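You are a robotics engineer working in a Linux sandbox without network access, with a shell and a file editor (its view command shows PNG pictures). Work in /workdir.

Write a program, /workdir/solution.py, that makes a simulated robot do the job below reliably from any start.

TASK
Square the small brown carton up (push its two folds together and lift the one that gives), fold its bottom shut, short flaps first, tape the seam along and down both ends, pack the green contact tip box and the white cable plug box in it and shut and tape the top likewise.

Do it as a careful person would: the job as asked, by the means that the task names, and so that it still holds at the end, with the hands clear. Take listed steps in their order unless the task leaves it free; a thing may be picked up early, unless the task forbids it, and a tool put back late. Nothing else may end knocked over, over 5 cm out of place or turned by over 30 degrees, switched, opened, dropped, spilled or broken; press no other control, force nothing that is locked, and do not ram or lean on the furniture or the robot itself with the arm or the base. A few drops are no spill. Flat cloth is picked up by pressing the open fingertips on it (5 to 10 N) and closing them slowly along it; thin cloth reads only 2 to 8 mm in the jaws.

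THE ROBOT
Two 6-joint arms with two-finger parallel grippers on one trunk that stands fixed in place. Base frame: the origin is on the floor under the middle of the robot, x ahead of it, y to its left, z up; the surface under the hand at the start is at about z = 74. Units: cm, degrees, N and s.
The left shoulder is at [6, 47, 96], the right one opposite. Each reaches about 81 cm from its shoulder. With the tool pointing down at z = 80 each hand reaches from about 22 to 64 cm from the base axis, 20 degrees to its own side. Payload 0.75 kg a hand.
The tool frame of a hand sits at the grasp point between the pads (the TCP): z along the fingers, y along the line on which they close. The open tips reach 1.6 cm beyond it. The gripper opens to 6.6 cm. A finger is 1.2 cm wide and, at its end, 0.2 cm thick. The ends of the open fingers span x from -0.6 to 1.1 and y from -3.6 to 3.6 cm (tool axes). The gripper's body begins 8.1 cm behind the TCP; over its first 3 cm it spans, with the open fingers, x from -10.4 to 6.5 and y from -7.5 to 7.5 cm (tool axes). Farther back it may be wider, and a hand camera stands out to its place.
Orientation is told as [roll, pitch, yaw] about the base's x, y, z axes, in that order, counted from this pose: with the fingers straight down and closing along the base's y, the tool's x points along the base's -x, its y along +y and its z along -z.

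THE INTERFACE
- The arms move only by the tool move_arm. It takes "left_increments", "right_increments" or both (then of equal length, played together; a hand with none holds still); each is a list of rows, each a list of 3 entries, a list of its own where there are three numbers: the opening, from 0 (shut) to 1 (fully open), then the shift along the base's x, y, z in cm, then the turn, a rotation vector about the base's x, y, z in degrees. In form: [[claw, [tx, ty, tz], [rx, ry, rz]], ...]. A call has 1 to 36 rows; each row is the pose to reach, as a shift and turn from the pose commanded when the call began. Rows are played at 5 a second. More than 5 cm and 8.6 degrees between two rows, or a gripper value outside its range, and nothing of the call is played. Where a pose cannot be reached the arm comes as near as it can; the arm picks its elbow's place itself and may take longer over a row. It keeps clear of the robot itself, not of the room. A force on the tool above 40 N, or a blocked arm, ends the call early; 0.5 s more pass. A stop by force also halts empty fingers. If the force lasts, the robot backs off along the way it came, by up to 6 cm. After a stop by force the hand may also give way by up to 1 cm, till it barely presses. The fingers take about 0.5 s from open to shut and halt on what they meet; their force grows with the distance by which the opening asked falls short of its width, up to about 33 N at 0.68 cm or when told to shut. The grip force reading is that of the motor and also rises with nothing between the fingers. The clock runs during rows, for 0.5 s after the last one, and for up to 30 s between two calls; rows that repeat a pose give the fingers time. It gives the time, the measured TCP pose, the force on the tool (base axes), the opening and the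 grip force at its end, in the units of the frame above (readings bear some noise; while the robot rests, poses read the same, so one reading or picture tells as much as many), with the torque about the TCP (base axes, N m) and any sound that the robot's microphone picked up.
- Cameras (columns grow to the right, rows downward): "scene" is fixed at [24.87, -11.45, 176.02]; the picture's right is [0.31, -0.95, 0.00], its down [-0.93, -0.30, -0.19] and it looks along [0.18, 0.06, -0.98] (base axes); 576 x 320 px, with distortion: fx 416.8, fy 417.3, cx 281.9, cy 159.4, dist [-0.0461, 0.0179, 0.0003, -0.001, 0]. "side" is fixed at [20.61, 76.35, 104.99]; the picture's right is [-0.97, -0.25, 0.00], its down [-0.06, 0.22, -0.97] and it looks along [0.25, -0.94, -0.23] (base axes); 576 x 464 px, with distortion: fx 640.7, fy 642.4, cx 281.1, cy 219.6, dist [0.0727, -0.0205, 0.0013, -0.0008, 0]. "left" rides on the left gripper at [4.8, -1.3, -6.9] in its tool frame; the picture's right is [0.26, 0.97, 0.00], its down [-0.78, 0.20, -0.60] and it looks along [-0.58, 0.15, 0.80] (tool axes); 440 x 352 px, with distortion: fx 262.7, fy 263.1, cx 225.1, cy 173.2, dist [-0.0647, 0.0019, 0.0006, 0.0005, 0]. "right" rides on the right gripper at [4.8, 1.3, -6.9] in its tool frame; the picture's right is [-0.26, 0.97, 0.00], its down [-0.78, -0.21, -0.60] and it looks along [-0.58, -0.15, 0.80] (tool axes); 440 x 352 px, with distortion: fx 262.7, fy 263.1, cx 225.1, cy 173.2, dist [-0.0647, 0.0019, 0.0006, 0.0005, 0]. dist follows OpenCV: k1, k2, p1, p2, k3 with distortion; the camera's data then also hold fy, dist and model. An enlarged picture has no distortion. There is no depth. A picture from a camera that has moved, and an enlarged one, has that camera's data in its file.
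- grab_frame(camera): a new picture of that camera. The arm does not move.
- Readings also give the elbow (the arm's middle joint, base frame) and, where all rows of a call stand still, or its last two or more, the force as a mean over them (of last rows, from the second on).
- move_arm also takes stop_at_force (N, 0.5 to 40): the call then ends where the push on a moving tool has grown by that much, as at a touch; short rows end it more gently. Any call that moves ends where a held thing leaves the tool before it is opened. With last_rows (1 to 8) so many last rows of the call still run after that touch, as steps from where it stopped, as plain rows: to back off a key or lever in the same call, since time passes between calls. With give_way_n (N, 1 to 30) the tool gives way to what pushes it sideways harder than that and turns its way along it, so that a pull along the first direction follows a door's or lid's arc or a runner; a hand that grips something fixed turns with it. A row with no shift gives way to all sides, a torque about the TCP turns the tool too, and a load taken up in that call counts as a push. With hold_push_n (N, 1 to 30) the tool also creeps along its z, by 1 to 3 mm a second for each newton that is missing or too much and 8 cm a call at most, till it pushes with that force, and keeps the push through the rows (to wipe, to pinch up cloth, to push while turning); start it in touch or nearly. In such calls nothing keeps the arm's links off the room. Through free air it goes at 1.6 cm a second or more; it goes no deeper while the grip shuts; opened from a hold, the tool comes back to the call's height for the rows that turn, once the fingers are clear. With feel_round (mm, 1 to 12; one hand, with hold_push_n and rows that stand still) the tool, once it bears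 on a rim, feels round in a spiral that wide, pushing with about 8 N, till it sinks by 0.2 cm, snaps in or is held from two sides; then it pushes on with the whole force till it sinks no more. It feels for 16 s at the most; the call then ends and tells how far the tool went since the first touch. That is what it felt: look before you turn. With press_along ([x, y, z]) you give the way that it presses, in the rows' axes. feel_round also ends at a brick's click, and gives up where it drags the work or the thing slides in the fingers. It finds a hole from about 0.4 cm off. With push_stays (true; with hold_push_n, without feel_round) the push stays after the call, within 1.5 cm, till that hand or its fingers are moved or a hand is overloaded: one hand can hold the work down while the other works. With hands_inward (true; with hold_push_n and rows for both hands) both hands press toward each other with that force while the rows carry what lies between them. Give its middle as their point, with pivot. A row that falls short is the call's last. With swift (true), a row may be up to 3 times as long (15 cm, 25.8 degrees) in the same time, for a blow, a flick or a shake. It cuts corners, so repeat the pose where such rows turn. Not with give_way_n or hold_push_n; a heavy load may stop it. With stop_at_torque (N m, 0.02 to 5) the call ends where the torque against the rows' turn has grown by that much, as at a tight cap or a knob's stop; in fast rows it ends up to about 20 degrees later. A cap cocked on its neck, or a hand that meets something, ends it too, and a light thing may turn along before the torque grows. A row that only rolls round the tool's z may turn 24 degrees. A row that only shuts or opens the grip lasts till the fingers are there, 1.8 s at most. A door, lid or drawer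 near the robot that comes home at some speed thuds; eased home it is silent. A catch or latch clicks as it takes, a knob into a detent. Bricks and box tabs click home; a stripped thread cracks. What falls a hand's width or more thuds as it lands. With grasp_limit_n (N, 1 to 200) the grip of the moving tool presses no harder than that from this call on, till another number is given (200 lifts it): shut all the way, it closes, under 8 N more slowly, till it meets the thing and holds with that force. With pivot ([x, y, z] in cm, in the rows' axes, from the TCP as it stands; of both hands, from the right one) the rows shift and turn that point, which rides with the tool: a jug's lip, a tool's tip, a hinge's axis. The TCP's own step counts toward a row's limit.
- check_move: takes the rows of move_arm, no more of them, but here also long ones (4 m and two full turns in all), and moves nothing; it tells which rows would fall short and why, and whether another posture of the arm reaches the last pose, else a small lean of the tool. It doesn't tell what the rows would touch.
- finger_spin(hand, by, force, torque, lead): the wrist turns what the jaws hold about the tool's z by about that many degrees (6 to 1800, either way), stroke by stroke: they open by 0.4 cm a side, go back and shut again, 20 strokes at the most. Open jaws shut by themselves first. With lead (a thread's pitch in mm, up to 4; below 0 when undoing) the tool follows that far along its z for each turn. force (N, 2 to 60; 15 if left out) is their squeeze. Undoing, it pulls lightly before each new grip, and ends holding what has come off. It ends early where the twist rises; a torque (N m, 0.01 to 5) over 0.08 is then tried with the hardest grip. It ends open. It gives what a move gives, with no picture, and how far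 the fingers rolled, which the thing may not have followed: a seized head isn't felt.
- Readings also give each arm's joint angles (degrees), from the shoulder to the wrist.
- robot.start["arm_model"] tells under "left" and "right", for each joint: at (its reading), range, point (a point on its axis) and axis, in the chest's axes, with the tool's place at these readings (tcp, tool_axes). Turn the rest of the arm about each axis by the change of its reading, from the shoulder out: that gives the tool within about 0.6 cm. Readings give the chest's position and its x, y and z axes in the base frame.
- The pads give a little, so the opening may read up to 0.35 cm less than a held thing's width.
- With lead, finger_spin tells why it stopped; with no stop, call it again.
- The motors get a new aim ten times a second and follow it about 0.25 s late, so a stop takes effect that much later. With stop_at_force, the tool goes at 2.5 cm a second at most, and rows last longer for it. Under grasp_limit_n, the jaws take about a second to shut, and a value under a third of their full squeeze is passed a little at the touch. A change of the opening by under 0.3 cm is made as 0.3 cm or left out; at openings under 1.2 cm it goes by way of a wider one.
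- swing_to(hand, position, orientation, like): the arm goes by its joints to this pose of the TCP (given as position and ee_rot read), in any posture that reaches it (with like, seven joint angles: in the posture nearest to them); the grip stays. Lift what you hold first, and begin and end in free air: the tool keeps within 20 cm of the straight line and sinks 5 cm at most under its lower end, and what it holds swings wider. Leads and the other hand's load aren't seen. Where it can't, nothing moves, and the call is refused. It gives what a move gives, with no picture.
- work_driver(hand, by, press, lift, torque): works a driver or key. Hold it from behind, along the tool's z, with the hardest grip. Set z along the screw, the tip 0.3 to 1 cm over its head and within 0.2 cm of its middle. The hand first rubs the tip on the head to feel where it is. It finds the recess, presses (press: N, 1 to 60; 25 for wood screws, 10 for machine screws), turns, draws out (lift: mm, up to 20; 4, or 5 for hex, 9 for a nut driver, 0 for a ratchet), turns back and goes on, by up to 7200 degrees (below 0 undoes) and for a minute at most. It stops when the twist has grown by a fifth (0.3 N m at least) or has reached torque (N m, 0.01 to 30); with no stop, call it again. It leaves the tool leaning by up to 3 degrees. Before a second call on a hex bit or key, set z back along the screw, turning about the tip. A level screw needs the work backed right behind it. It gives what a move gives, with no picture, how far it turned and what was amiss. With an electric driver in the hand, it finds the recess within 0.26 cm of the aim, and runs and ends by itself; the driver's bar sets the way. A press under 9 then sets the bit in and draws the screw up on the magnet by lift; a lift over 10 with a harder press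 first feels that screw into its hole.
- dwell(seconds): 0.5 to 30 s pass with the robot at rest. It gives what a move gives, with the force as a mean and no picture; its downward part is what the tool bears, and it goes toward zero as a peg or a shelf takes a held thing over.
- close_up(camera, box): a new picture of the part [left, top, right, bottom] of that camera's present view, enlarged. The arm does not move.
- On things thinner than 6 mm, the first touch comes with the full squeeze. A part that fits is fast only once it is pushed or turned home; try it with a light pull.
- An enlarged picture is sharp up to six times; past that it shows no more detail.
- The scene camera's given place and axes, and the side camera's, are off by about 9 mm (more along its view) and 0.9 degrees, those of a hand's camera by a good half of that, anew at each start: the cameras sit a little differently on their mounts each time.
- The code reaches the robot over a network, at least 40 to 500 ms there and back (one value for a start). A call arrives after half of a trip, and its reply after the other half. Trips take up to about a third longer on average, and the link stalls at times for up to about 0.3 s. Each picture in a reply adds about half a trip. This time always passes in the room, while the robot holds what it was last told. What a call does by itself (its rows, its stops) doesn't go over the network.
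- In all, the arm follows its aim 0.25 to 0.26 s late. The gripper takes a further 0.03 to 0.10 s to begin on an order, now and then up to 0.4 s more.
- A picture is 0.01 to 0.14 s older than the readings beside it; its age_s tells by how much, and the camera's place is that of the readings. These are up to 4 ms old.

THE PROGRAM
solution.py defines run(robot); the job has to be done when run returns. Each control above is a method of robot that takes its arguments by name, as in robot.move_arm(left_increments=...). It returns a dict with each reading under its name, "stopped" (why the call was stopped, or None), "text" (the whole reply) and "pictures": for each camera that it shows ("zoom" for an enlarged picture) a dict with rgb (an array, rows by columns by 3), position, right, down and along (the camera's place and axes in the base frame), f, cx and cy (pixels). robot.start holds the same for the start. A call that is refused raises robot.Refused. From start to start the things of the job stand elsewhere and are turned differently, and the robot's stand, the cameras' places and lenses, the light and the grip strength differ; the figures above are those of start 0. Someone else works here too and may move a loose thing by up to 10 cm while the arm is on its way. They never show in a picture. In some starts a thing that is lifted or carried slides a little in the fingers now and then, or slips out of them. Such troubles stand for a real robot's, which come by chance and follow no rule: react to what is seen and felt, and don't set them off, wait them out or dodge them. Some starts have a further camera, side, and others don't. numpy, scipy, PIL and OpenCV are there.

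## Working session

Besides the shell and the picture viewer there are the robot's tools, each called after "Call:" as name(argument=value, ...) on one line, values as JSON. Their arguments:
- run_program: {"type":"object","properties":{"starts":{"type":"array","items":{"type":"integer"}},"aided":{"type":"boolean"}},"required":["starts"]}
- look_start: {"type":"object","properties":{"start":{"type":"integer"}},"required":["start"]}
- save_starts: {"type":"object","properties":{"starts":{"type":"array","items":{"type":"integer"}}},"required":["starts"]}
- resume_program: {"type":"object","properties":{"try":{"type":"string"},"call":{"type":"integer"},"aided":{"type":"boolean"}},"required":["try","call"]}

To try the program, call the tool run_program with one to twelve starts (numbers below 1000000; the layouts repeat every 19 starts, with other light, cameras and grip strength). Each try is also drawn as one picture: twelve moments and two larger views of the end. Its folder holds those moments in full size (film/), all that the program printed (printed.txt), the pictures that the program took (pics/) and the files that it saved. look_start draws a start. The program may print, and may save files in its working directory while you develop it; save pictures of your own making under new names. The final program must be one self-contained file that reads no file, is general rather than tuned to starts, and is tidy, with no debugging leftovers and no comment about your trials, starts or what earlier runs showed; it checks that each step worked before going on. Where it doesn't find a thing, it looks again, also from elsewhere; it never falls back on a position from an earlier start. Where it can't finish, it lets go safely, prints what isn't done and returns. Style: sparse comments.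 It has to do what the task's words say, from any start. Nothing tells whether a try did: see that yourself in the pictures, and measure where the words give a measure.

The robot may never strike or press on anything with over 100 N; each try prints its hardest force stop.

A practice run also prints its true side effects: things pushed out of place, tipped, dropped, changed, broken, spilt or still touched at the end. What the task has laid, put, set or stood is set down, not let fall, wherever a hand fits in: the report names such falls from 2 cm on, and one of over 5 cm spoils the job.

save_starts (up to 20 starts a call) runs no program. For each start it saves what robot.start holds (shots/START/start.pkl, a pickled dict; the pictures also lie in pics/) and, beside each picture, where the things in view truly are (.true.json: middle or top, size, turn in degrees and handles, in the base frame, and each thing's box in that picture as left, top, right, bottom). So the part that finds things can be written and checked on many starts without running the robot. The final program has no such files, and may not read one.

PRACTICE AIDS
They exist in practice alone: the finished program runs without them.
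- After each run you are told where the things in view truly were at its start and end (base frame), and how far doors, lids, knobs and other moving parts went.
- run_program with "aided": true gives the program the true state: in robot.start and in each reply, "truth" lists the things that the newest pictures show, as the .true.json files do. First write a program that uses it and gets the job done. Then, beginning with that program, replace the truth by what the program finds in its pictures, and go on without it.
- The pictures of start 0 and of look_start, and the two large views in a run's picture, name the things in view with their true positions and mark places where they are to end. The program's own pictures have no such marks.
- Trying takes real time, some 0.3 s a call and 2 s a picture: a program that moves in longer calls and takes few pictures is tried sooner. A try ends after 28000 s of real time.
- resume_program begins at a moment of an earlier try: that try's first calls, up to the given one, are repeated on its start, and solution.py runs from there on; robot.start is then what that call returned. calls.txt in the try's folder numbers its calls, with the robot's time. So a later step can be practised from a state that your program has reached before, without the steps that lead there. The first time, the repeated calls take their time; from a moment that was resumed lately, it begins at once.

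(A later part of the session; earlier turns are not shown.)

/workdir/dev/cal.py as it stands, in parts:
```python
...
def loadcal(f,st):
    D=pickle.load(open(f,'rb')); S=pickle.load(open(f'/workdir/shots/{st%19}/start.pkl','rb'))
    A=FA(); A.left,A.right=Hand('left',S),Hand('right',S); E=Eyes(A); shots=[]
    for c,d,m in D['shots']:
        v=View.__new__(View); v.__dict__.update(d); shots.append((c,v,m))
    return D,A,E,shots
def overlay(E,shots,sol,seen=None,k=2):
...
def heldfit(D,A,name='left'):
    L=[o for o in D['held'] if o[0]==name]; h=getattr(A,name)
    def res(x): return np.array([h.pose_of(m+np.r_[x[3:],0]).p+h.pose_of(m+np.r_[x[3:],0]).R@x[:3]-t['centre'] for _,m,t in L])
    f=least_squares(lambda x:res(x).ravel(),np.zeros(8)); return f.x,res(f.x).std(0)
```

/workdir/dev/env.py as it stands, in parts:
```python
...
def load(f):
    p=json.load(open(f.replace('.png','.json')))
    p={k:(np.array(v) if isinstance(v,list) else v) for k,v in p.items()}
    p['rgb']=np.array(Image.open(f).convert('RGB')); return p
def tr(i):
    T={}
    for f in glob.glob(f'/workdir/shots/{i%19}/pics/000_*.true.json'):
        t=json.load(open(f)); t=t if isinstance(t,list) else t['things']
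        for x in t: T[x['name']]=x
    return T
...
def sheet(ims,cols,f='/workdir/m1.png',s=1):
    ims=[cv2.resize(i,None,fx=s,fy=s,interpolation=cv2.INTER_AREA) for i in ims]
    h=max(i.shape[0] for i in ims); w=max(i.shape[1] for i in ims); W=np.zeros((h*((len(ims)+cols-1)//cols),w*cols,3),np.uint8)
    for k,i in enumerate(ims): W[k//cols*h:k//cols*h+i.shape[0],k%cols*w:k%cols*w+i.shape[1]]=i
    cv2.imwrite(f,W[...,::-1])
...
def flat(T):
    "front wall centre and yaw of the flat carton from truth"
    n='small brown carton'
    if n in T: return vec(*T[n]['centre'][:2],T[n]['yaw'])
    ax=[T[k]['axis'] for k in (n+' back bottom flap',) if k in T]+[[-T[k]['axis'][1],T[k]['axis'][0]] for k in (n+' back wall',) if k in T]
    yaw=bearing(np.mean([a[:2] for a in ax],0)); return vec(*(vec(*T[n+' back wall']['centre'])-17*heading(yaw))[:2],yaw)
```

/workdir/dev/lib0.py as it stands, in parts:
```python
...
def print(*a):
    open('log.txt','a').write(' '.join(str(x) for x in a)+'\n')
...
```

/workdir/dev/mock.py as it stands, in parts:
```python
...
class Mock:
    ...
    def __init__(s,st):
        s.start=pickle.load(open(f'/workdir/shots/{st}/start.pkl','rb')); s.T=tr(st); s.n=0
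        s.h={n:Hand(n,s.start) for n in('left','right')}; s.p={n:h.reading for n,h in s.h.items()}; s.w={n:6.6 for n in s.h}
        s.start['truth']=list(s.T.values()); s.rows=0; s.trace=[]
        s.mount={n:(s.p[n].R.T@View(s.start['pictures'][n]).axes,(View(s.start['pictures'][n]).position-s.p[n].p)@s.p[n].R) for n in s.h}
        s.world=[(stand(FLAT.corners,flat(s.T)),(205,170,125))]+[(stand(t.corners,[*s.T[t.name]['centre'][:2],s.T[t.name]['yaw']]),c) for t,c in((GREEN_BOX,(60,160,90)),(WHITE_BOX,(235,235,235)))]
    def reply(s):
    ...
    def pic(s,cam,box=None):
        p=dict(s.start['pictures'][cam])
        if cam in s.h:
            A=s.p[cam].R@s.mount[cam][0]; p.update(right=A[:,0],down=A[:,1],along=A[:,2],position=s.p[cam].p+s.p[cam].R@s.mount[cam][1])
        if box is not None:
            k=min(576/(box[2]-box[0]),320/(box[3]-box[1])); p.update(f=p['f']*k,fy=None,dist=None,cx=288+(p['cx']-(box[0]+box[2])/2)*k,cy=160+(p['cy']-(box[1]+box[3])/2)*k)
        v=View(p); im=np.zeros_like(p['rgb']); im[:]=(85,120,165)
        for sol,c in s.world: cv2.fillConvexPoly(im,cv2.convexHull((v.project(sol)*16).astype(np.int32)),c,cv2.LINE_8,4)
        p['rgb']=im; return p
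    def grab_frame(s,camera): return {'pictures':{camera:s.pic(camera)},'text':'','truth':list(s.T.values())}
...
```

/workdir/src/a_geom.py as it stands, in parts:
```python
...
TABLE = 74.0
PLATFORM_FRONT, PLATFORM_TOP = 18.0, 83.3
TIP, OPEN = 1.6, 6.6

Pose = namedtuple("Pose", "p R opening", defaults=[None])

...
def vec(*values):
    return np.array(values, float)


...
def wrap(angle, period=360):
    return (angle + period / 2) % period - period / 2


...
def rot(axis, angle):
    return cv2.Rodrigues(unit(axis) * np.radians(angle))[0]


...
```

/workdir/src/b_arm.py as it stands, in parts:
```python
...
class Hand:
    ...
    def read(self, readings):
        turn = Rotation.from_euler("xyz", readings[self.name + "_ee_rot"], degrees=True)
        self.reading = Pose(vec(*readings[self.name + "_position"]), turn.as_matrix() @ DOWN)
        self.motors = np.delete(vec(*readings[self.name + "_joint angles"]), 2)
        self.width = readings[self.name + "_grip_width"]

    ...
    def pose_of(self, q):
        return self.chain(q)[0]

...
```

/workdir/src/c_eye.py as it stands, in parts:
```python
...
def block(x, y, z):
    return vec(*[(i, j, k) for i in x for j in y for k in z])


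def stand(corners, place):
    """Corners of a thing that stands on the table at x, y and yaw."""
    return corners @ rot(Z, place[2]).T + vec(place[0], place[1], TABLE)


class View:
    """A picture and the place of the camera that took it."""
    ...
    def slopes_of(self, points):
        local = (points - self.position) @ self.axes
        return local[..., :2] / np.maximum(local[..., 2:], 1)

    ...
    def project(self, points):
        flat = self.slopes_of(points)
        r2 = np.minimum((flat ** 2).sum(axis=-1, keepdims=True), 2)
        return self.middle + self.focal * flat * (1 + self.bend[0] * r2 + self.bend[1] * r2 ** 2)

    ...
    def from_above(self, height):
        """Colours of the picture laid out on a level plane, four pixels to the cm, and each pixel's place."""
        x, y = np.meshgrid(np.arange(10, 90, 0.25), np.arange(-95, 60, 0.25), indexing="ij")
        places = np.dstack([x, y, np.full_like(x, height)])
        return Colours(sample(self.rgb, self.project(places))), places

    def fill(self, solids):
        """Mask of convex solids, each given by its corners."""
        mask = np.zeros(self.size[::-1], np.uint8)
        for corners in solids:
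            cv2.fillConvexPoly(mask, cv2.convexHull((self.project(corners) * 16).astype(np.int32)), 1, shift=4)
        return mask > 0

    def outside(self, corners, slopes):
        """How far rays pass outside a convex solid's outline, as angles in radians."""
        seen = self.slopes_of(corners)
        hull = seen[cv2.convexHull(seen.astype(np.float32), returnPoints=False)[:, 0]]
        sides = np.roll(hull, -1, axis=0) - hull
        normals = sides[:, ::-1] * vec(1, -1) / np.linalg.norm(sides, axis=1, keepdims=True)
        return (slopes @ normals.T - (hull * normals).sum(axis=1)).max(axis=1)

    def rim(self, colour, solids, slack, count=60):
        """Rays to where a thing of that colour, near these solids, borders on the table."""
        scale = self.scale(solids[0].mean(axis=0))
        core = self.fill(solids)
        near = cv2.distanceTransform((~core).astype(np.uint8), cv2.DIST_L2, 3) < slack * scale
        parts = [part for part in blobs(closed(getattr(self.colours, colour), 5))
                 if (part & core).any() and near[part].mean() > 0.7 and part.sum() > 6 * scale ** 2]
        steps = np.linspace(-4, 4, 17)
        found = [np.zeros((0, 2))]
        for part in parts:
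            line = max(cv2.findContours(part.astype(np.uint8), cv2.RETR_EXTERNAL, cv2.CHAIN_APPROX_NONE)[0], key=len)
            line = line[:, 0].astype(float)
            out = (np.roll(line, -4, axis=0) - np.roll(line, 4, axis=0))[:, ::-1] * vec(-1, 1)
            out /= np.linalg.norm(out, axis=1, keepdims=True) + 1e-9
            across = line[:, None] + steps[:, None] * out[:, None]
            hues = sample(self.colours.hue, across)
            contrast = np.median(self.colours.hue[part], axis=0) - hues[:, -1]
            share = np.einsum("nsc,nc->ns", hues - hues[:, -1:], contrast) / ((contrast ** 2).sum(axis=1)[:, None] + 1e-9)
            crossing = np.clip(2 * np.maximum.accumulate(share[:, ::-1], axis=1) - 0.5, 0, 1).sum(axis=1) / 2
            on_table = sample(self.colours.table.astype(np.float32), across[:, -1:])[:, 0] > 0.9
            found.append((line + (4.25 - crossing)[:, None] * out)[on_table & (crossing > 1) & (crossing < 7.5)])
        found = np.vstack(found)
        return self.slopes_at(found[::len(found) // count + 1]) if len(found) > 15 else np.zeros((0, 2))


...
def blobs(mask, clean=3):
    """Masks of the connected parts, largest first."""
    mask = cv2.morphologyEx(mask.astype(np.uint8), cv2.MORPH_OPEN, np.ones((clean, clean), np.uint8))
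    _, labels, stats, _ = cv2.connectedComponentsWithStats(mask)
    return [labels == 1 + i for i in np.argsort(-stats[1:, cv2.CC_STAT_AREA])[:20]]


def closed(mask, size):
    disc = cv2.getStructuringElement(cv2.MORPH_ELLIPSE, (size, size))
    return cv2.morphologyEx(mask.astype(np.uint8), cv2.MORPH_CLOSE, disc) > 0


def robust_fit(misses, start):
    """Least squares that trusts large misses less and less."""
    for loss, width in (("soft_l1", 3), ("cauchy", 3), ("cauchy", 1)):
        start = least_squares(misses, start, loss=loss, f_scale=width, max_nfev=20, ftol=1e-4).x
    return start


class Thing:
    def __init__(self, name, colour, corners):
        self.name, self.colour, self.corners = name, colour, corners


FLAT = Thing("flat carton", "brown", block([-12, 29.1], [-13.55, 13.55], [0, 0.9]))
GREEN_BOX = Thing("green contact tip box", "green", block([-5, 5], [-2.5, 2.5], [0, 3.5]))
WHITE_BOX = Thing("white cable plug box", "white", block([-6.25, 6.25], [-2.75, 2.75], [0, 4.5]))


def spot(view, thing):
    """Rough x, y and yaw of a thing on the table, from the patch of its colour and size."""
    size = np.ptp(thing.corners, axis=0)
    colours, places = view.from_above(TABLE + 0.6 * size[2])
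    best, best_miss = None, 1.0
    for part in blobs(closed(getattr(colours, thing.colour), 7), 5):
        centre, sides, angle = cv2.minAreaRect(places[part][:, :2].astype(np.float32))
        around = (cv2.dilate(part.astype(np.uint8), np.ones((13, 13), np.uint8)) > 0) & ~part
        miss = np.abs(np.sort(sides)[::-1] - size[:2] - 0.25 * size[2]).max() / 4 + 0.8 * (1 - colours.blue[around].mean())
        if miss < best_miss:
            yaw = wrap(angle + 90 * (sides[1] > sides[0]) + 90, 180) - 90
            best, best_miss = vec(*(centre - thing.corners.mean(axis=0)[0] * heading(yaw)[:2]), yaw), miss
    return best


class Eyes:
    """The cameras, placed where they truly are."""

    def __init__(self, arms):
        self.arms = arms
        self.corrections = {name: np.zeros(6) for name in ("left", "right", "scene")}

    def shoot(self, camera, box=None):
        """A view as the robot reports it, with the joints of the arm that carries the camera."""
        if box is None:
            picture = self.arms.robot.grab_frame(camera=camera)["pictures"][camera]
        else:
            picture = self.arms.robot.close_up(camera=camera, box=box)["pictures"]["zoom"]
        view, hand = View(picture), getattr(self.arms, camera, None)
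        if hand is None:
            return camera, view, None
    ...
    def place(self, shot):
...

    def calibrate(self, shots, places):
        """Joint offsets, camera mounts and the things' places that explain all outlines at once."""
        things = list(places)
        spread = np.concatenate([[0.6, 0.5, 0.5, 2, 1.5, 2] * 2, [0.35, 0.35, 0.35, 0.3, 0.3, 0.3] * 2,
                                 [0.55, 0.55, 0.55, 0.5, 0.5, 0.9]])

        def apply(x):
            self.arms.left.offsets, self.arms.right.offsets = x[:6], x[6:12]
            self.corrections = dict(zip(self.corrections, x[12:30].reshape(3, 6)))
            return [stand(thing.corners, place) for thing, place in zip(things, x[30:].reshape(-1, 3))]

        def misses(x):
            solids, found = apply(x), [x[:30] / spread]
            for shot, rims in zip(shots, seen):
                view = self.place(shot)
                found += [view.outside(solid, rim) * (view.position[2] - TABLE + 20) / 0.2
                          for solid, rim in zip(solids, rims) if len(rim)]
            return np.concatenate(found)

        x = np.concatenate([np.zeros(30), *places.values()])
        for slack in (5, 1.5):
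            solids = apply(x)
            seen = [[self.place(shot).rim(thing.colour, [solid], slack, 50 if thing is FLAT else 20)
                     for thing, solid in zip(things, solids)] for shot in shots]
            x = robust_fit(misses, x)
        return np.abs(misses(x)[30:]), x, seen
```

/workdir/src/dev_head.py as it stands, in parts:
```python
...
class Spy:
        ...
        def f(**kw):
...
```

View /workdir/m1.png

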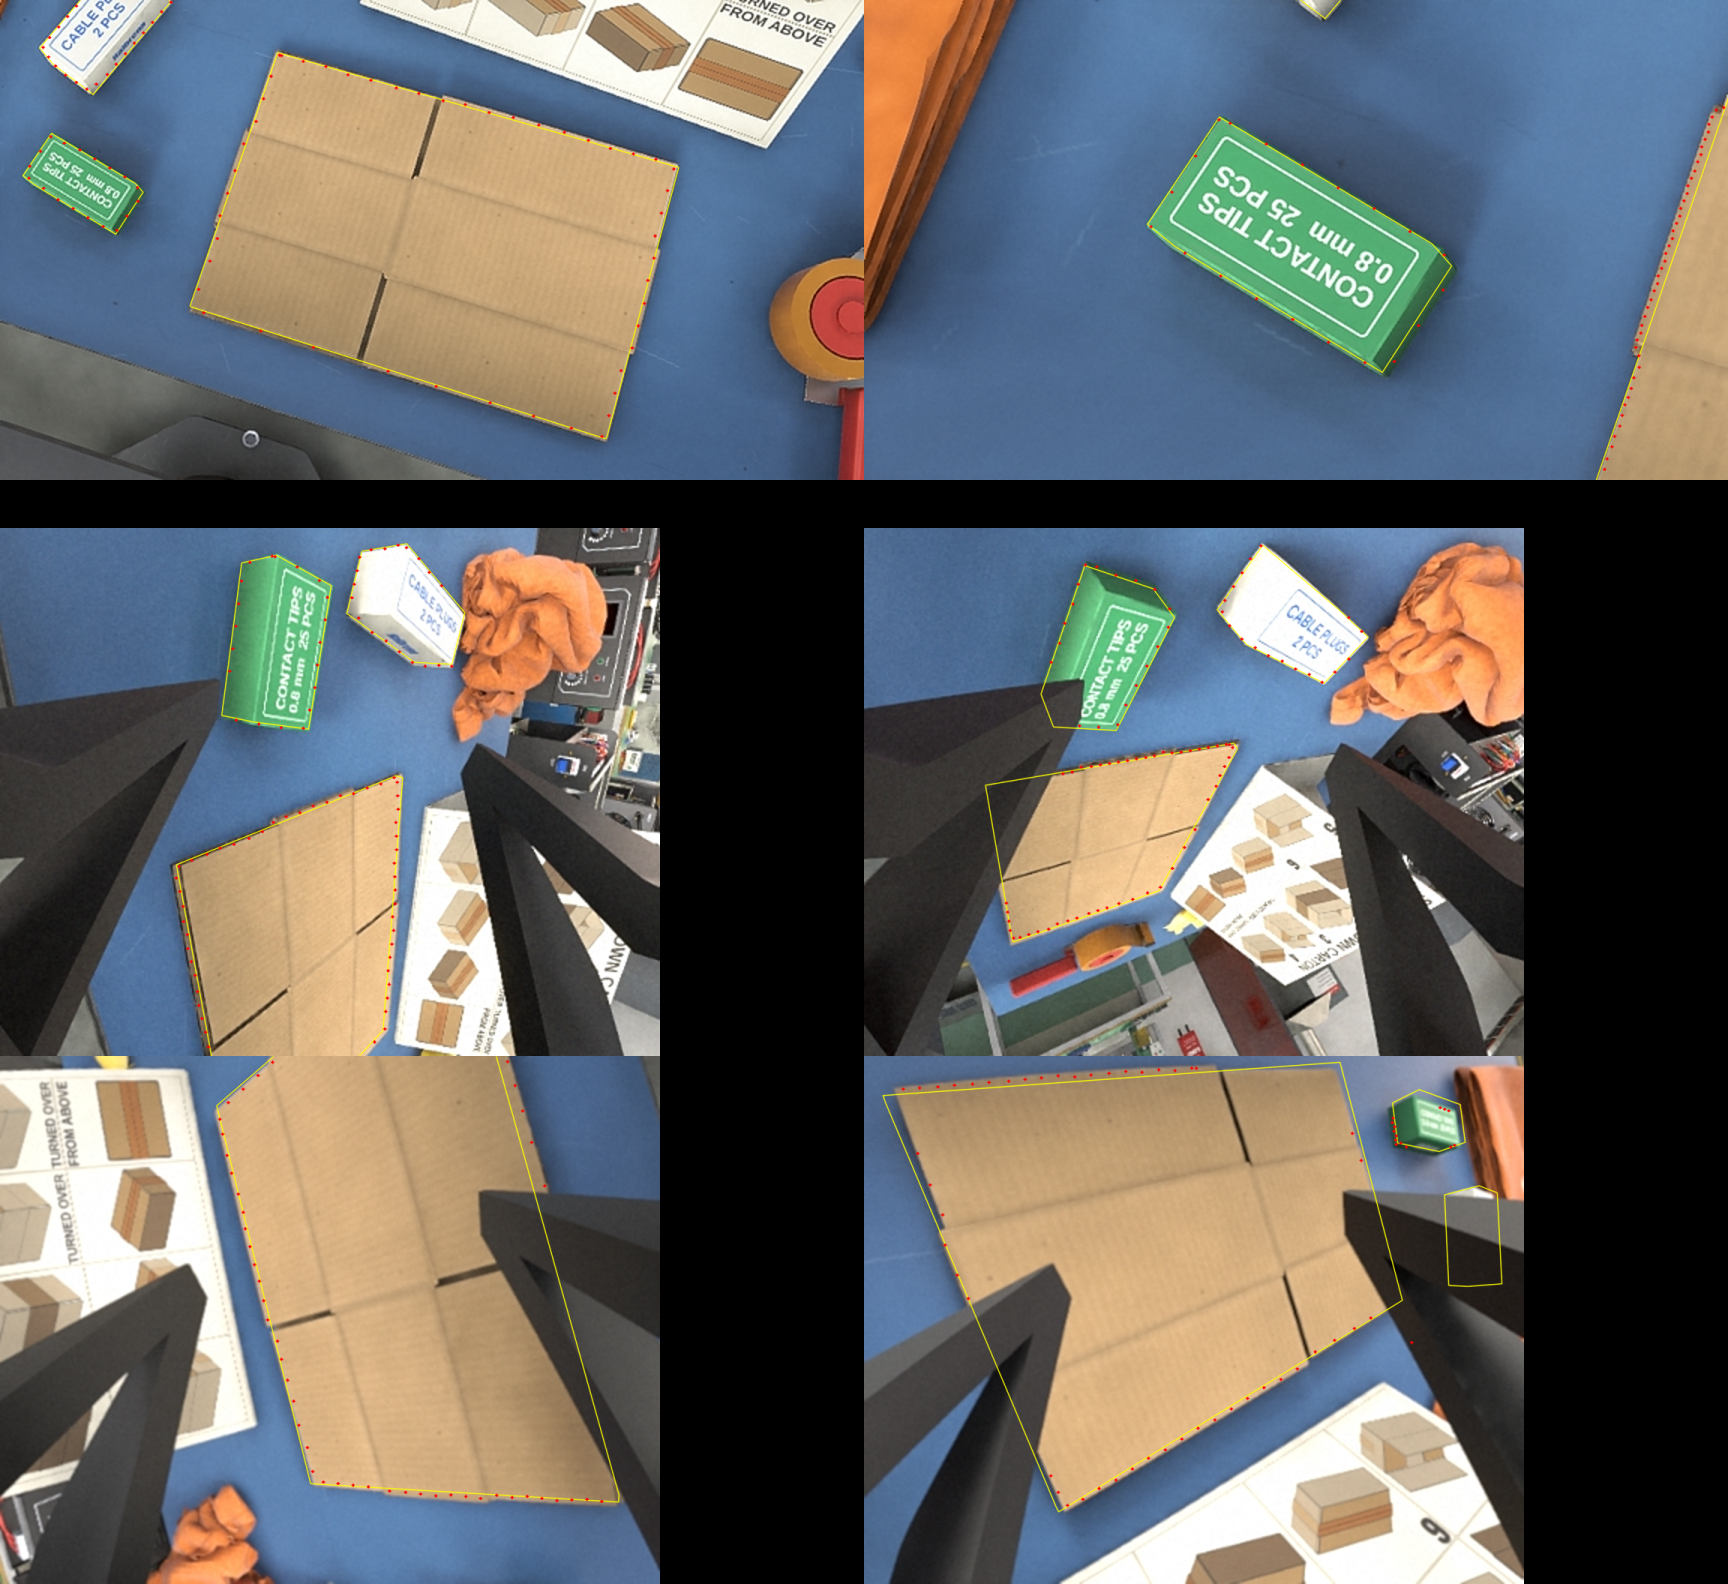

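```bash
cd /workdir; python3 - <<'E'
s=open('/workdir/src/c_eye.py').read()
s=s.replace("(4.25 - crossing)","(crossing - 4.25)")
a=s.index("    def outside(self"); b=s.index("    def rim(self")
s=s[:a]+'''    def match(self, solids, rays):
        """For each ray, the two corners (numbered through all solids) of the outline's nearest side."""
        gaps, ends, first = [], [], 0
        for corners in solids:
            seen = self.slopes_of(corners)
            hull = cv2.convexHull(seen.astype(np.float32), returnPoints=False)[:, 0]
            sides = np.column_stack([hull, np.roll(hull, -1)])
            normals = (seen[sides[:, 1]] - seen[hull])[:, ::-1] * vec(1, -1)
            outside = (rays @ normals.T - (seen[hull] * normals).sum(axis=1)) / np.linalg.norm(normals, axis=1)
            gaps.append(outside.max(axis=1))
            ends.append(first + sides[outside.argmax(axis=1)])
            first += len(corners)
        return np.array(ends)[np.argmin(gaps, axis=0), np.arange(len(rays))]

    def misses(self, solids, rays, ends):
        """How far the rays pass outside their sides of the outline, in units of what can be expected."""
        corners = np.vstack(solids)
        a, b = self.slopes_of(corners)[ends.T]
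        normals = (b - a)[:, ::-1] * vec(1, -1)
        depth = np.linalg.norm(corners[ends].mean(axis=1) - self.position, axis=1)
        return ((rays - a) * normals).sum(axis=1) / np.linalg.norm(normals, axis=1) / np.hypot(0.6 / self.focal[0], 0.08 / depth)

'''+s[b:]
a=s.index("def robust_fit"); b=s.index("def spot(")
s=s[:a]+'''class Thing:
    """Something that stands on the table, made of convex solids."""

    def __init__(self, name, colour, *solids):
        self.name, self.colour, self.solids = name, colour, solids
        self.corners = np.vstack(solids)

    def at(self, place):
        R = rot(Z, place[2])
        return [corners @ R.T + vec(place[0], place[1], TABLE) for corners in self.solids]


def panel(x, half, z):
    return vec(*[(i, j, h + k) for i, h in zip(x, z) for j in (-half, half) for k in (0, BOARD)])


FLAT = Thing("flat carton", "brown",
             panel((-12, 12), 13.6, (0, 0)), panel((12.3, 28.7), 13.3, (0, 0.6)),
             panel((-11.7, 4.7), 13.3, (0.4, 1)), panel((5, 29), 13.6, (1, 1)),
             block((-12.3, 0), (-5, 5), (0, 0.75)), block((17, 29.3), (-5, 5), (0.6, 1.35)))
GREEN_BOX = Thing("green contact tip box", "green", block((-5, 5), (-2.5, 2.5), (0, 3.5)))
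WHITE_BOX = Thing("white cable plug box", "white", block((-6.25, 6.25), (-2.75, 2.75), (0, 4.5)))


def fit_outlines(scene, start, spread, colours, slack):
    """Settings for which the outlines of the solids lie on the rims seen.

    scene(settings) gives a list of views and, for each colour, a list of solids.
    Returns the settings and the rims' misses.
    """
    def misses(x):
        views, models = scene(x)
        return np.concatenate([(x - start) / spread] + [views[i].misses(models[k], rays, ends[i, k]) for (i, k), rays in rims.items()])

    def weighed(x):
        found = misses(x)
        found[len(x):] *= np.sqrt(1 / (1 + (found[len(x):] / width) ** 2))
        return found

    x, rims = start, {}
    for width in (12, 6, 3, 2, 2):
        views, models = scene(x)
        if width in (12, 3):
            rims = {(i, k): view.rim(colour, model, slack if width == 12 else 1.5)
                    for i, view in enumerate(views) for k, (colour, model) in enumerate(zip(colours, models))}
            rims = {key: rays for key, rays in rims.items() if len(rays)}
        ends = {(i, k): views[i].match(models[k], rays) for (i, k), rays in rims.items()}
        x = least_squares(weighed, x, max_nfev=8).x
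    return x, misses(x)[len(x):]


'''+s[b:]
a=s.index("    def calibrate(")
s=s[:a]+'''    def calibrate(self, shots, places):
        """Joint offsets and camera mounts that explain all outlines of the things at once."""
        def scene(x):
            self.arms.left.offsets, self.arms.right.offsets = x[:6], x[6:12]
            self.corrections = dict(zip(self.corrections, x[12:30].reshape(3, 6)))
            return [self.place(shot) for shot in shots], [thing.at(p) for thing, p in zip(places, x[30:].reshape(-1, 3))]

        spread = np.concatenate([[0.6, 0.5, 0.5, 2, 1.5, 2] * 2, [0.3, 0.3, 0.3, 0.25, 0.25, 0.4] * 2,
                                 [0.5, 0.5, 0.5, 0.5, 0.5, 0.9], [20] * 3 * len(places)]) / 2
        x, misses = fit_outlines(scene, np.concatenate([np.zeros(30), *places.values()]), spread,
                                 [thing.colour for thing in places], 5)
        scene(x)
        return x, misses


'''
s=s.replace('''def stand(corners, place):
    """Corners of a thing that stands on the table at x, y and yaw."""
    return corners @ rot(Z, place[2]).T + vec(place[0], place[1], TABLE)


''','')
s=s.replace("def rim(self, colour, solids, slack, count=60):","def rim(self, colour, solids, slack):").replace("found[::len(found) // count + 1]","found[::max(4, int(1.5 * scale))]")
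s=s.replace("thing.corners.mean(axis=0)[0] * heading","(thing.corners[:, 0].max() - size[0] / 2) * heading")
open('/workdir/src/c_eye.py','w').write(s)
s=open('/workdir/src/a_geom.py').read()
s=s.replace("TIP, OPEN = 1.6, 6.6\n","TIP, OPEN = 1.6, 6.6\nBOARD = 0.35\n")
open('/workdir/src/a_geom.py','w').write(s)
s=open('/workdir/dev/mock.py').read()
s=s.replace("s.world=[(stand(FLAT.corners,flat(s.T)),(205,170,125))]+[(stand(t.corners,[*s.T[t.name]['centre'][:2],s.T[t.name]['yaw']]),c)","s.world=[(c,(205,170,125)) for c in FLAT.at(flat(s.T))]+[(t.at([*s.T[t.name]['centre'][:2],s.T[t.name]['yaw']])[0],c)")
s=s.replace("        for sol,c in s.world: cv2.fillConvexPoly(im,cv2.convexHull((v.project(sol)*16).astype(np.int32)),c,cv2.LINE_8,4)\n        p['rgb']=im;","        im=cv2.resize(im,None,fx=4,fy=4)\n        for sol,c in s.world: cv2.fillConvexPoly(im,cv2.convexHull((((v.project(sol)+.5)*4-.5)*16).astype(np.int32)),c,cv2.LINE_8,4)\n        p['rgb']=cv2.resize(im,v.size,interpolation=cv2.INTER_AREA);")
open('/workdir/dev/mock.py','w').write(s)
E
cat > /tmp/a.py <<'E'
exec(open('/workdir/dev/cal.py').read())
import time
for st in (11,0):
    D,A,E,shots=loadcal(f'runs/042_start{st}/cal.pkl',st); print('held',heldfit(D,A)[0][3:])
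    places=dict(zip((FLAT,GREEN_BOX,WHITE_BOX),D['places'])); t0=time.time()
    x,m=E.calibrate(shots[1:-1],places); print(time.time()-t0,len(m),np.median(np.abs(m)),np.median(m),(np.abs(m)<2).mean()); print(x[:30].reshape(5,6))
    T=tr(st); print(x[30:].reshape(3,3)-[flat(T)]+0 if 0 else x[30:]-np.r_[flat(T),[[*T[t.name]['centre'][:2],T[t.name]['yaw']] for t in (GREEN_BOX,WHITE_BOX)][0],[*T[WHITE_BOX.name]['centre'][:2],T[WHITE_BOX.name]['yaw']]])
    mods=[t.at(p) for t,p in zip(places,x[30:].reshape(3,3))]
    for s in shots[1:-1]:
        v=E.place(s); o=[]
        for t,md in zip(places,mods):
            r=v.rim(t.colour,md,1.5)
            if len(r): mm=v.misses(md,r,v.match(md,r)); o.append(f'{len(r):3d} {np.median(mm):5.2f} {mm.std():4.2f}')
            else: o.append(' '*14)
        print(f'{s[0]:6}',' | '.join(o))
ims=overlay(E,shots[1:-1],sum(mods,[]),[[E.place(s).rim(t.colour,md,1.5) for t,md in zip(places,mods)] for s in shots[1:-1]])
sheet([ims[i] for i in (9,10,11,12)],2,s=.8)
E
python3 /tmp/a.py
```

```text
held [ 0.08  0.06 -0.14 -1.05  0.44]
3.5950918197631836 646 0.3978909720339977 0.039892738834241444 0.9318885448916409
[[ 0.21 -0.12  0.35 -1.19  0.71  2.39]
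 [ 1.4   0.25 -0.53 -3.09  0.83 -0.42]
 [-0.15 -0.04 -0.06 -0.07  0.08 -0.43]
 [-0.23 -0.08  0.02  0.18 -0.16 -0.15]
 [ 0.12 -0.69  0.51  0.41  0.1   1.04]]
[  -0.14    0.08   -0.16   -0.28    0.35 -179.53   -0.25    0.33    0.7 ]
scene   72  0.24 1.10 |                |  12  0.34 0.58
scene                 |  22 -0.24 0.30 |   6  0.07 9.83
scene   13 -0.44 0.59 |  10 -0.16 0.29 |  17  0.20 0.52
left    42 -0.14 0.58 |  15 -0.86 0.41 |  23  0.10 0.33
left    33 -0.00 0.54 |  11 -0.08 0.40 |  17  0.48 0.32
left                  |  16 -0.54 0.63 |  17  0.04 0.41
left                  |  10  0.09 0.09 |  21  0.16 0.20
left                  |  17 -0.46 1.04 |  16  0.46 0.36
left                  |  11 -0.09 0.64 |  14 -0.28 7.51
right   42  0.25 1.38 |   9  0.37 1.21 |  19  0.96 0.81
right   22 -0.41 0.96 |   5  0.17 1.21 |  10  0.29 1.11
right   13 -0.15 0.79 |                |               
right   50  0.04 5.22 |                |               
right   25  0.09 0.80 |                |               
right   30  0.28 8.57 |   6 -4.45 2.24 |               
held [-0.64 -0.16  0.41  2.7  -0.72]
3.9790303707122803 873 0.5213030069005118 0.030815025349665768 0.9175257731958762
[[-0.88 -0.25  0.08  2.9  -1.23  0.15]
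 [-1.27  0.24 -0.41  1.27  1.57  1.17]
 [-0.12 -0.39  0.01  0.21 -0.22 -0.1 ]
 [ 0.35  0.19  0.   -0.56  0.07  0.54]
 [ 0.29  0.19 -0.56 -0.02  0.26  0.71]]
[   0.4    -0.5     0.01    0.35   -0.23 -180.74    0.41   -0.24   -0.57]
scene   73  0.13 1.37 |  18  0.55 0.47 |  13  0.42 0.47
scene    9 -0.59 0.13 |  18 -0.02 0.42 |               
scene    7 -0.91 0.33 |                |  18  0.48 0.79
left    45 -0.20 0.49 |  20 -0.68 0.32 |  16  0.41 0.58
left    35  0.20 0.61 |  13 -0.11 0.66 |  14  0.31 0.23
left    36 -0.11 0.87 |  17 -0.37 0.60 |  14  0.24 0.88
left    45 -0.17 0.79 |  14  0.06 0.19 |  15  0.13 0.30
left    36 -0.45 0.66 |  17 -0.05 0.55 |  16 -0.00 0.61
left    54 -0.25 1.04 |  20  0.02 0.67 |  11 -0.09 0.26
right   39 -0.05 1.75 |                |               
right   37  0.78 1.42 |   9 -0.11 0.42 |  16  0.78 0.51
right   31  0.18 0.75 |   8 -0.47 0.49 |   7 -14.38 9.33
right   54  0.33 6.37 |   6  3.23 4.24 |               
right   34 -0.07 1.62 |                |               
right   22  0.24 1.35 |   8 -0.45 0.66 |   8  1.42 0.86
```

View /workdir/m1.png

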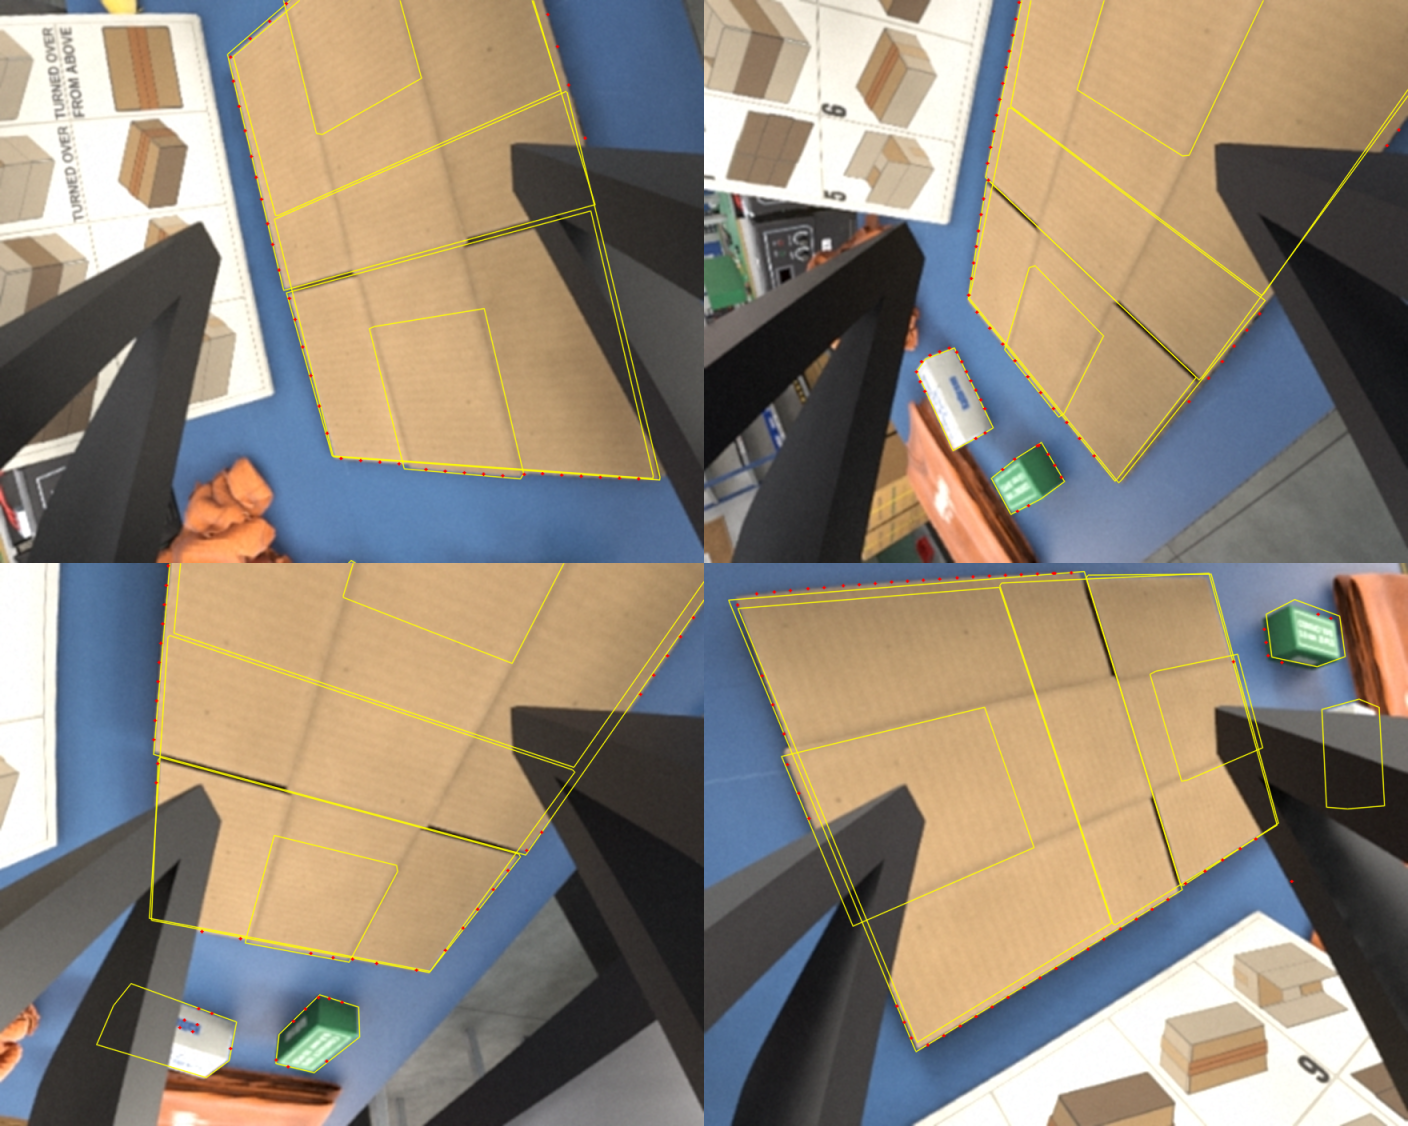

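```bash
cd /workdir; cat > /tmp/a.py <<'E'
exec(open('/workdir/dev/cal.py').read())
def geom(g):
    return [Thing('','brown',panel((-12+g[0],12),13.6+g[1],(0,0)),panel((12.3,28.7+g[2]),13.3+g[3],(0,.6+g[4])),panel((-11.7+g[5],4.7),13.3+g[3],(.4+g[6],1+g[7])),
      panel((5,29+g[8]),13.6+g[9],(1+g[7],1+g[10])),block((-12.3+g[11],0),(-5,5),(0,.75+g[6])),block((17,29.3+g[12]),(-5,5),(.6+g[4],1.35+g[10]))),
      Thing('','green',block((-5-g[13],5+g[13]),(-2.5-g[14],2.5+g[14]),(0,3.5+g[15]))),Thing('','white',block((-6.25-g[16],6.25+g[16]),(-2.75-g[17],2.75+g[17]),(0,4.5+g[18])))]
for st in (11,0):
    D,A,E,shots=loadcal(f'runs/042_start{st}/cal.pkl',st); print('held',heldfit(D,A)[0][3:]); shots=shots[1:-1]
    T=tr(st); P=np.r_[flat(T),[*T[GREEN_BOX.name]['centre'][:2],T[GREEN_BOX.name]['yaw']],[*T[WHITE_BOX.name]['centre'][:2],T[WHITE_BOX.name]['yaw']]]
    def scene(x):
        A.left.offsets,A.right.offsets=x[:6],x[6:12]; E.corrections=dict(zip(E.corrections,x[12:30].reshape(3,6)))
        return [E.place(s) for s in shots],[t.at(p) for t,p in zip(geom(x[39:]),x[30:39].reshape(3,3))]
    spread=np.concatenate([[0.6,0.5,0.5,2,1.5,2]*2,[0.3,0.3,0.3,0.25,0.25,0.4]*2,[0.5,0.5,0.5,0.5,0.5,0.9],[.03,.03,.3]*3,[.3]*19])/2
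    x,m=fit_outlines(scene,np.r_[np.zeros(30),P,np.zeros(19)],spread,['brown','green','white'],5)
    print(len(m),np.median(np.abs(m)),(np.abs(m)<2).mean()); print(x[:30].reshape(5,6)); print(x[30:39]-P); print(x[39:52],x[52:])
E
python3 /tmp/a.py
```

```text
held [ 0.08  0.06 -0.14 -1.05  0.44]
646 0.3260785587653909 0.9643962848297214
[[ 0.32 -0.23  0.14 -1.26  0.69  2.26]
 [ 1.08 -0.05 -0.36 -3.04  1.04 -0.74]
 [-0.16  0.07 -0.06 -0.11  0.12 -0.27]
 [-0.16 -0.3   0.01  0.25 -0.13 -0.1 ]
 [ 0.08 -0.89  0.49  0.45  0.03  0.22]]
[-0.01 -0.   -0.3  -0.01  0.01  0.09  0.   -0.    0.11]
[ 0.37  0.07 -0.    0.06 -0.   -0.06 -0.12 -0.01 -0.1   0.12  0.11  0.18 -0.  ] [-0.03 -0.04 -0.01  0.04  0.04  0.04]
held [-0.64 -0.16  0.41  2.7  -0.72]
873 0.3952339051432062 0.9851088201603666
[[-0.78 -0.26  0.43  2.9  -1.28  0.31]
 [-0.74 -0.02 -0.18  1.36  1.6   1.35]
 [-0.27 -0.23  0.02  0.22 -0.36 -0.47]
 [-0.08  0.27  0.03 -0.55 -0.15  0.54]
 [ 0.44  0.21 -0.31 -0.13  0.25  0.15]]
[-0.   -0.01  0.01 -0.01 -0.02 -0.13  0.02 -0.01 -0.14]
[ 0.39  0.04 -0.    0.08  0.    0.01 -0.06 -0.08 -0.06  0.18 -0.14  0.27  0.04] [-0.06  0.   -0.03  0.02  0.05 -0.07]
```

```bash
cd /workdir; python3 - <<'E'
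s=open('/workdir/src/c_eye.py').read()
a=s.index('FLAT = Thing'); b=s.index('def fit_outlines')
s=s[:a]+'''FLAT = Thing("flat carton", "brown",
             panel((-11.65, 12), 13.65, (0, 0)), panel((12.3, 28.7), 13.37, (0, 0.6)),
             panel((-11.7, 4.7), 13.37, (0.3, 0.95)), panel((5, 28.92), 13.73, (0.95, 1)),
             block((-12.07, 0), (-5, 5), (0, 0.67)), block((17, 29.32), (-5, 5), (0.6, 1.35)))
GREEN_BOX = Thing("green contact tip box", "green", block((-4.96, 4.96), (-2.48, 2.48), (0, 3.48)))
WHITE_BOX = Thing("white cable plug box", "white", block((-6.27, 6.27), (-2.79, 2.79), (0, 4.5)))


'''+s[b:]
open('/workdir/src/c_eye.py','w').write(s)
E
cat > /tmp/a.py <<'E'
exec(open('/workdir/dev/cal.py').read())
import time
for st in (11,0):
    D,A,E,shots=loadcal(f'runs/042_start{st}/cal.pkl',st); print('held',heldfit(D,A)[0][3:]); shots=shots[1:-1]
    places=dict(zip((FLAT,GREEN_BOX,WHITE_BOX),D['places'])); t0=time.time()
    x,m=E.calibrate(shots,places); print(time.time()-t0,len(m),np.median(np.abs(m)),np.median(m),(np.abs(m)<2).mean()); print(x[:30].reshape(5,6))
    T=tr(st); P=np.r_[flat(T),[*T[GREEN_BOX.name]['centre'][:2],T[GREEN_BOX.name]['yaw']],[*T[WHITE_BOX.name]['centre'][:2],T[WHITE_BOX.name]['yaw']]]
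    print(wrap(x[30:]-P,180))
    B=np.array([(t['centre']-A.left.pose_of(m+A.left.offsets).p)@A.left.pose_of(m+A.left.offsets).R for _,m,t in D['held']]); print('box in tool',B.mean(0),B.std(0))
    if st==11:
        mods=[t.at(p) for t,p in zip(places,x[30:].reshape(3,3))]
        ims=overlay(E,shots,sum(mods,[]),[[E.place(s).rim(t.colour,md,1.5) for t,md in zip(places,mods)] for s in shots],1)
        out=[]
        for i in (5,6,7,14):
            C=E.place(shots[i]).colours; out+=[ims[i],np.dstack([C.brown,C.white|C.green,C.table]).astype(np.uint8)*255]
        sheet(out,4,s=.8)
v=View(load('runs/042_start13/pics/'+sorted(f for f in __import__('os').listdir('runs/042_start13/pics') if 'scene.png' in f)[-1])); C,pl=v.from_above(74.8)
for part in blobs(closed(C.brown,7),5)[:3]: print(cv2.minAreaRect(pl[part][:,:2].astype(np.float32)))
E
python3 /tmp/a.py
```

```text
held [ 0.08  0.06 -0.14 -1.05  0.44]
3.5632381439208984 646 0.29062869550437653 -0.012788506739948436 0.9643962848297214
[[ 0.42 -0.11  0.34 -1.19  0.69  2.51]
 [ 1.49  0.09 -0.4  -2.99  1.07 -0.43]
 [-0.12  0.01 -0.06 -0.06  0.07 -0.51]
 [-0.27 -0.32  0.02  0.29 -0.16 -0.14]
 [ 0.14 -0.82  0.56  0.37  0.01  0.18]]
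[-0.31  0.21 -0.21 -0.35  0.19  0.45 -0.32  0.19  0.48]
box in tool [-0.52 -0.03  1.68] [0.24 0.33 0.11]
held [-0.64 -0.16  0.41  2.7  -0.72]
3.0071799755096436 873 0.3666194906576654 0.008976195565945599 0.9919816723940436
[[-0.62 -0.24  0.07  2.9  -1.23  0.16]
 [-1.13  0.07 -0.17  1.31  1.68  1.33]
 [-0.24 -0.3   0.02  0.17 -0.29 -0.15]
 [ 0.07  0.22  0.02 -0.51 -0.04  0.45]
 [ 0.33  0.18 -0.57 -0.06  0.19  0.16]]
[ 0.15 -0.38 -0.26  0.22 -0.38 -0.79  0.3  -0.46 -0.8 ]
box in tool [-0.15  0.08  1.17] [0.28 0.31 0.12]
((56.43653869628906, -34.742313385009766), (39.93918228149414, 44.43544006347656), 7.125016689300537)
((82.5, -33.5), (45.5, 10.5), 90.0)
((73.8499984741211, -74.57500457763672), (6.40361213684082, 7.194180965423584), 71.56504821777344)
```

View /workdir/m1.png

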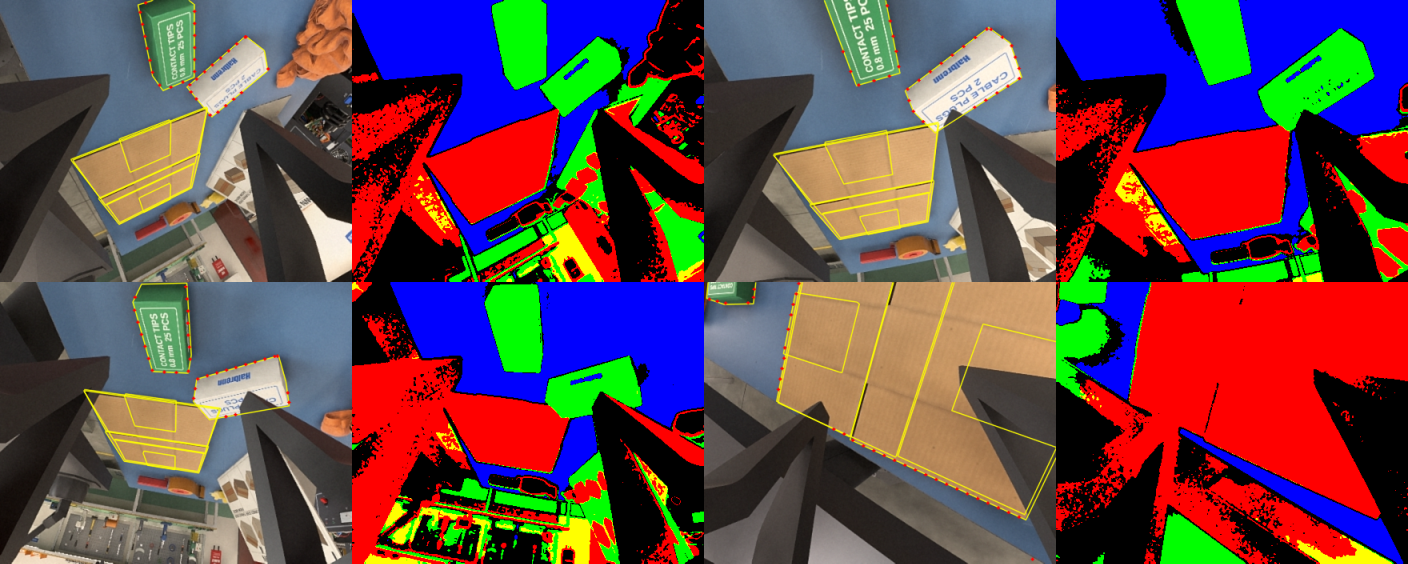

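```bash
cd /workdir; cat > /tmp/a.py <<'E'
exec(open('/workdir/dev/env.py').read())
R=[]
for i in range(19):
    T=tr(i)
    for cam in ('scene','left','right'):
        v=View(load(f'shots/{i}/pics/000_{cam}.png')); C=v.colours; f=v.rgb.astype(float)
        tb=np.median(f[C.blue],0); row=[*(tb/tb[1])[[0,2]],tb[1]]
        for t,p in ((FLAT,flat(T)),(WHITE_BOX,[*T[WHITE_BOX.name]['centre'][:2],T[WHITE_BOX.name]['yaw']])):
            m=v.fill(t.at(p))&getattr(C,t.colour)&(C.light>80)
            c=np.median(f[m],0) if m.sum()>150 else np.full(3,np.nan)
            row+=[*(c/c[1])[[0,2]],*(c/tb/(c/tb)[1])[[0,2]],c[1]/tb[1]]
        R.append(row)
R=np.array(R); print('table r b G | carton r b (norm r b) rel | white'); 
for k,n in enumerate(('scene','left','right')): print(n,np.nanmin(R[k::3],0),'\n     ',np.nanmedian(R[k::3],0),'\n     ',np.nanmax(R[k::3],0))
E
python3 /tmp/a.py
```

```text
table r b G | carton r b (norm r b) rel | white
scene [  0.71   1.24 106.     1.1    0.68   1.5    0.53   1.23   0.96   0.95   1.27   0.74   1.42] 
      [  0.74   1.3  122.     1.22   0.72   1.64   0.56   1.32   0.99   1.     1.34   0.77   1.9 ] 
      [  0.79   1.36 179.     1.28   0.76   1.68   0.58   1.56   1.02   1.03   1.39   0.8    2.27]
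left [  0.73   1.22 101.     1.16   0.68   1.57   0.55   1.31   0.97   0.94   1.28   0.74   1.64] 
      [  0.76   1.27 134.     1.21   0.72   1.62   0.56   1.51   1.     1.     1.32   0.77   1.93] 
      [  0.82   1.4  158.     1.29   0.79   1.63   0.58   1.61   1.03   1.04   1.37   0.8    2.22]
right [ 0.7   1.23 90.    1.16  0.67  1.63  0.52  1.18   nan   nan   nan   nan   nan] 
      [  0.73   1.32 112.     1.22   0.72   1.65   0.54   1.38    nan    nan    nan    nan    nan] 
      [  0.8    1.39 141.     1.31   0.76   1.72   0.56   1.64    nan    nan    nan    nan    nan]/tmp/a.py:14: RuntimeWarning: All-NaN slice encountered
  for k,n in enumerate(('scene','left','right')): print(n,np.nanmin(R[k::3],0),'\n     ',np.nanmedian(R[k::3],0),'\n     ',np.nanmax(R[k::3],0))
```

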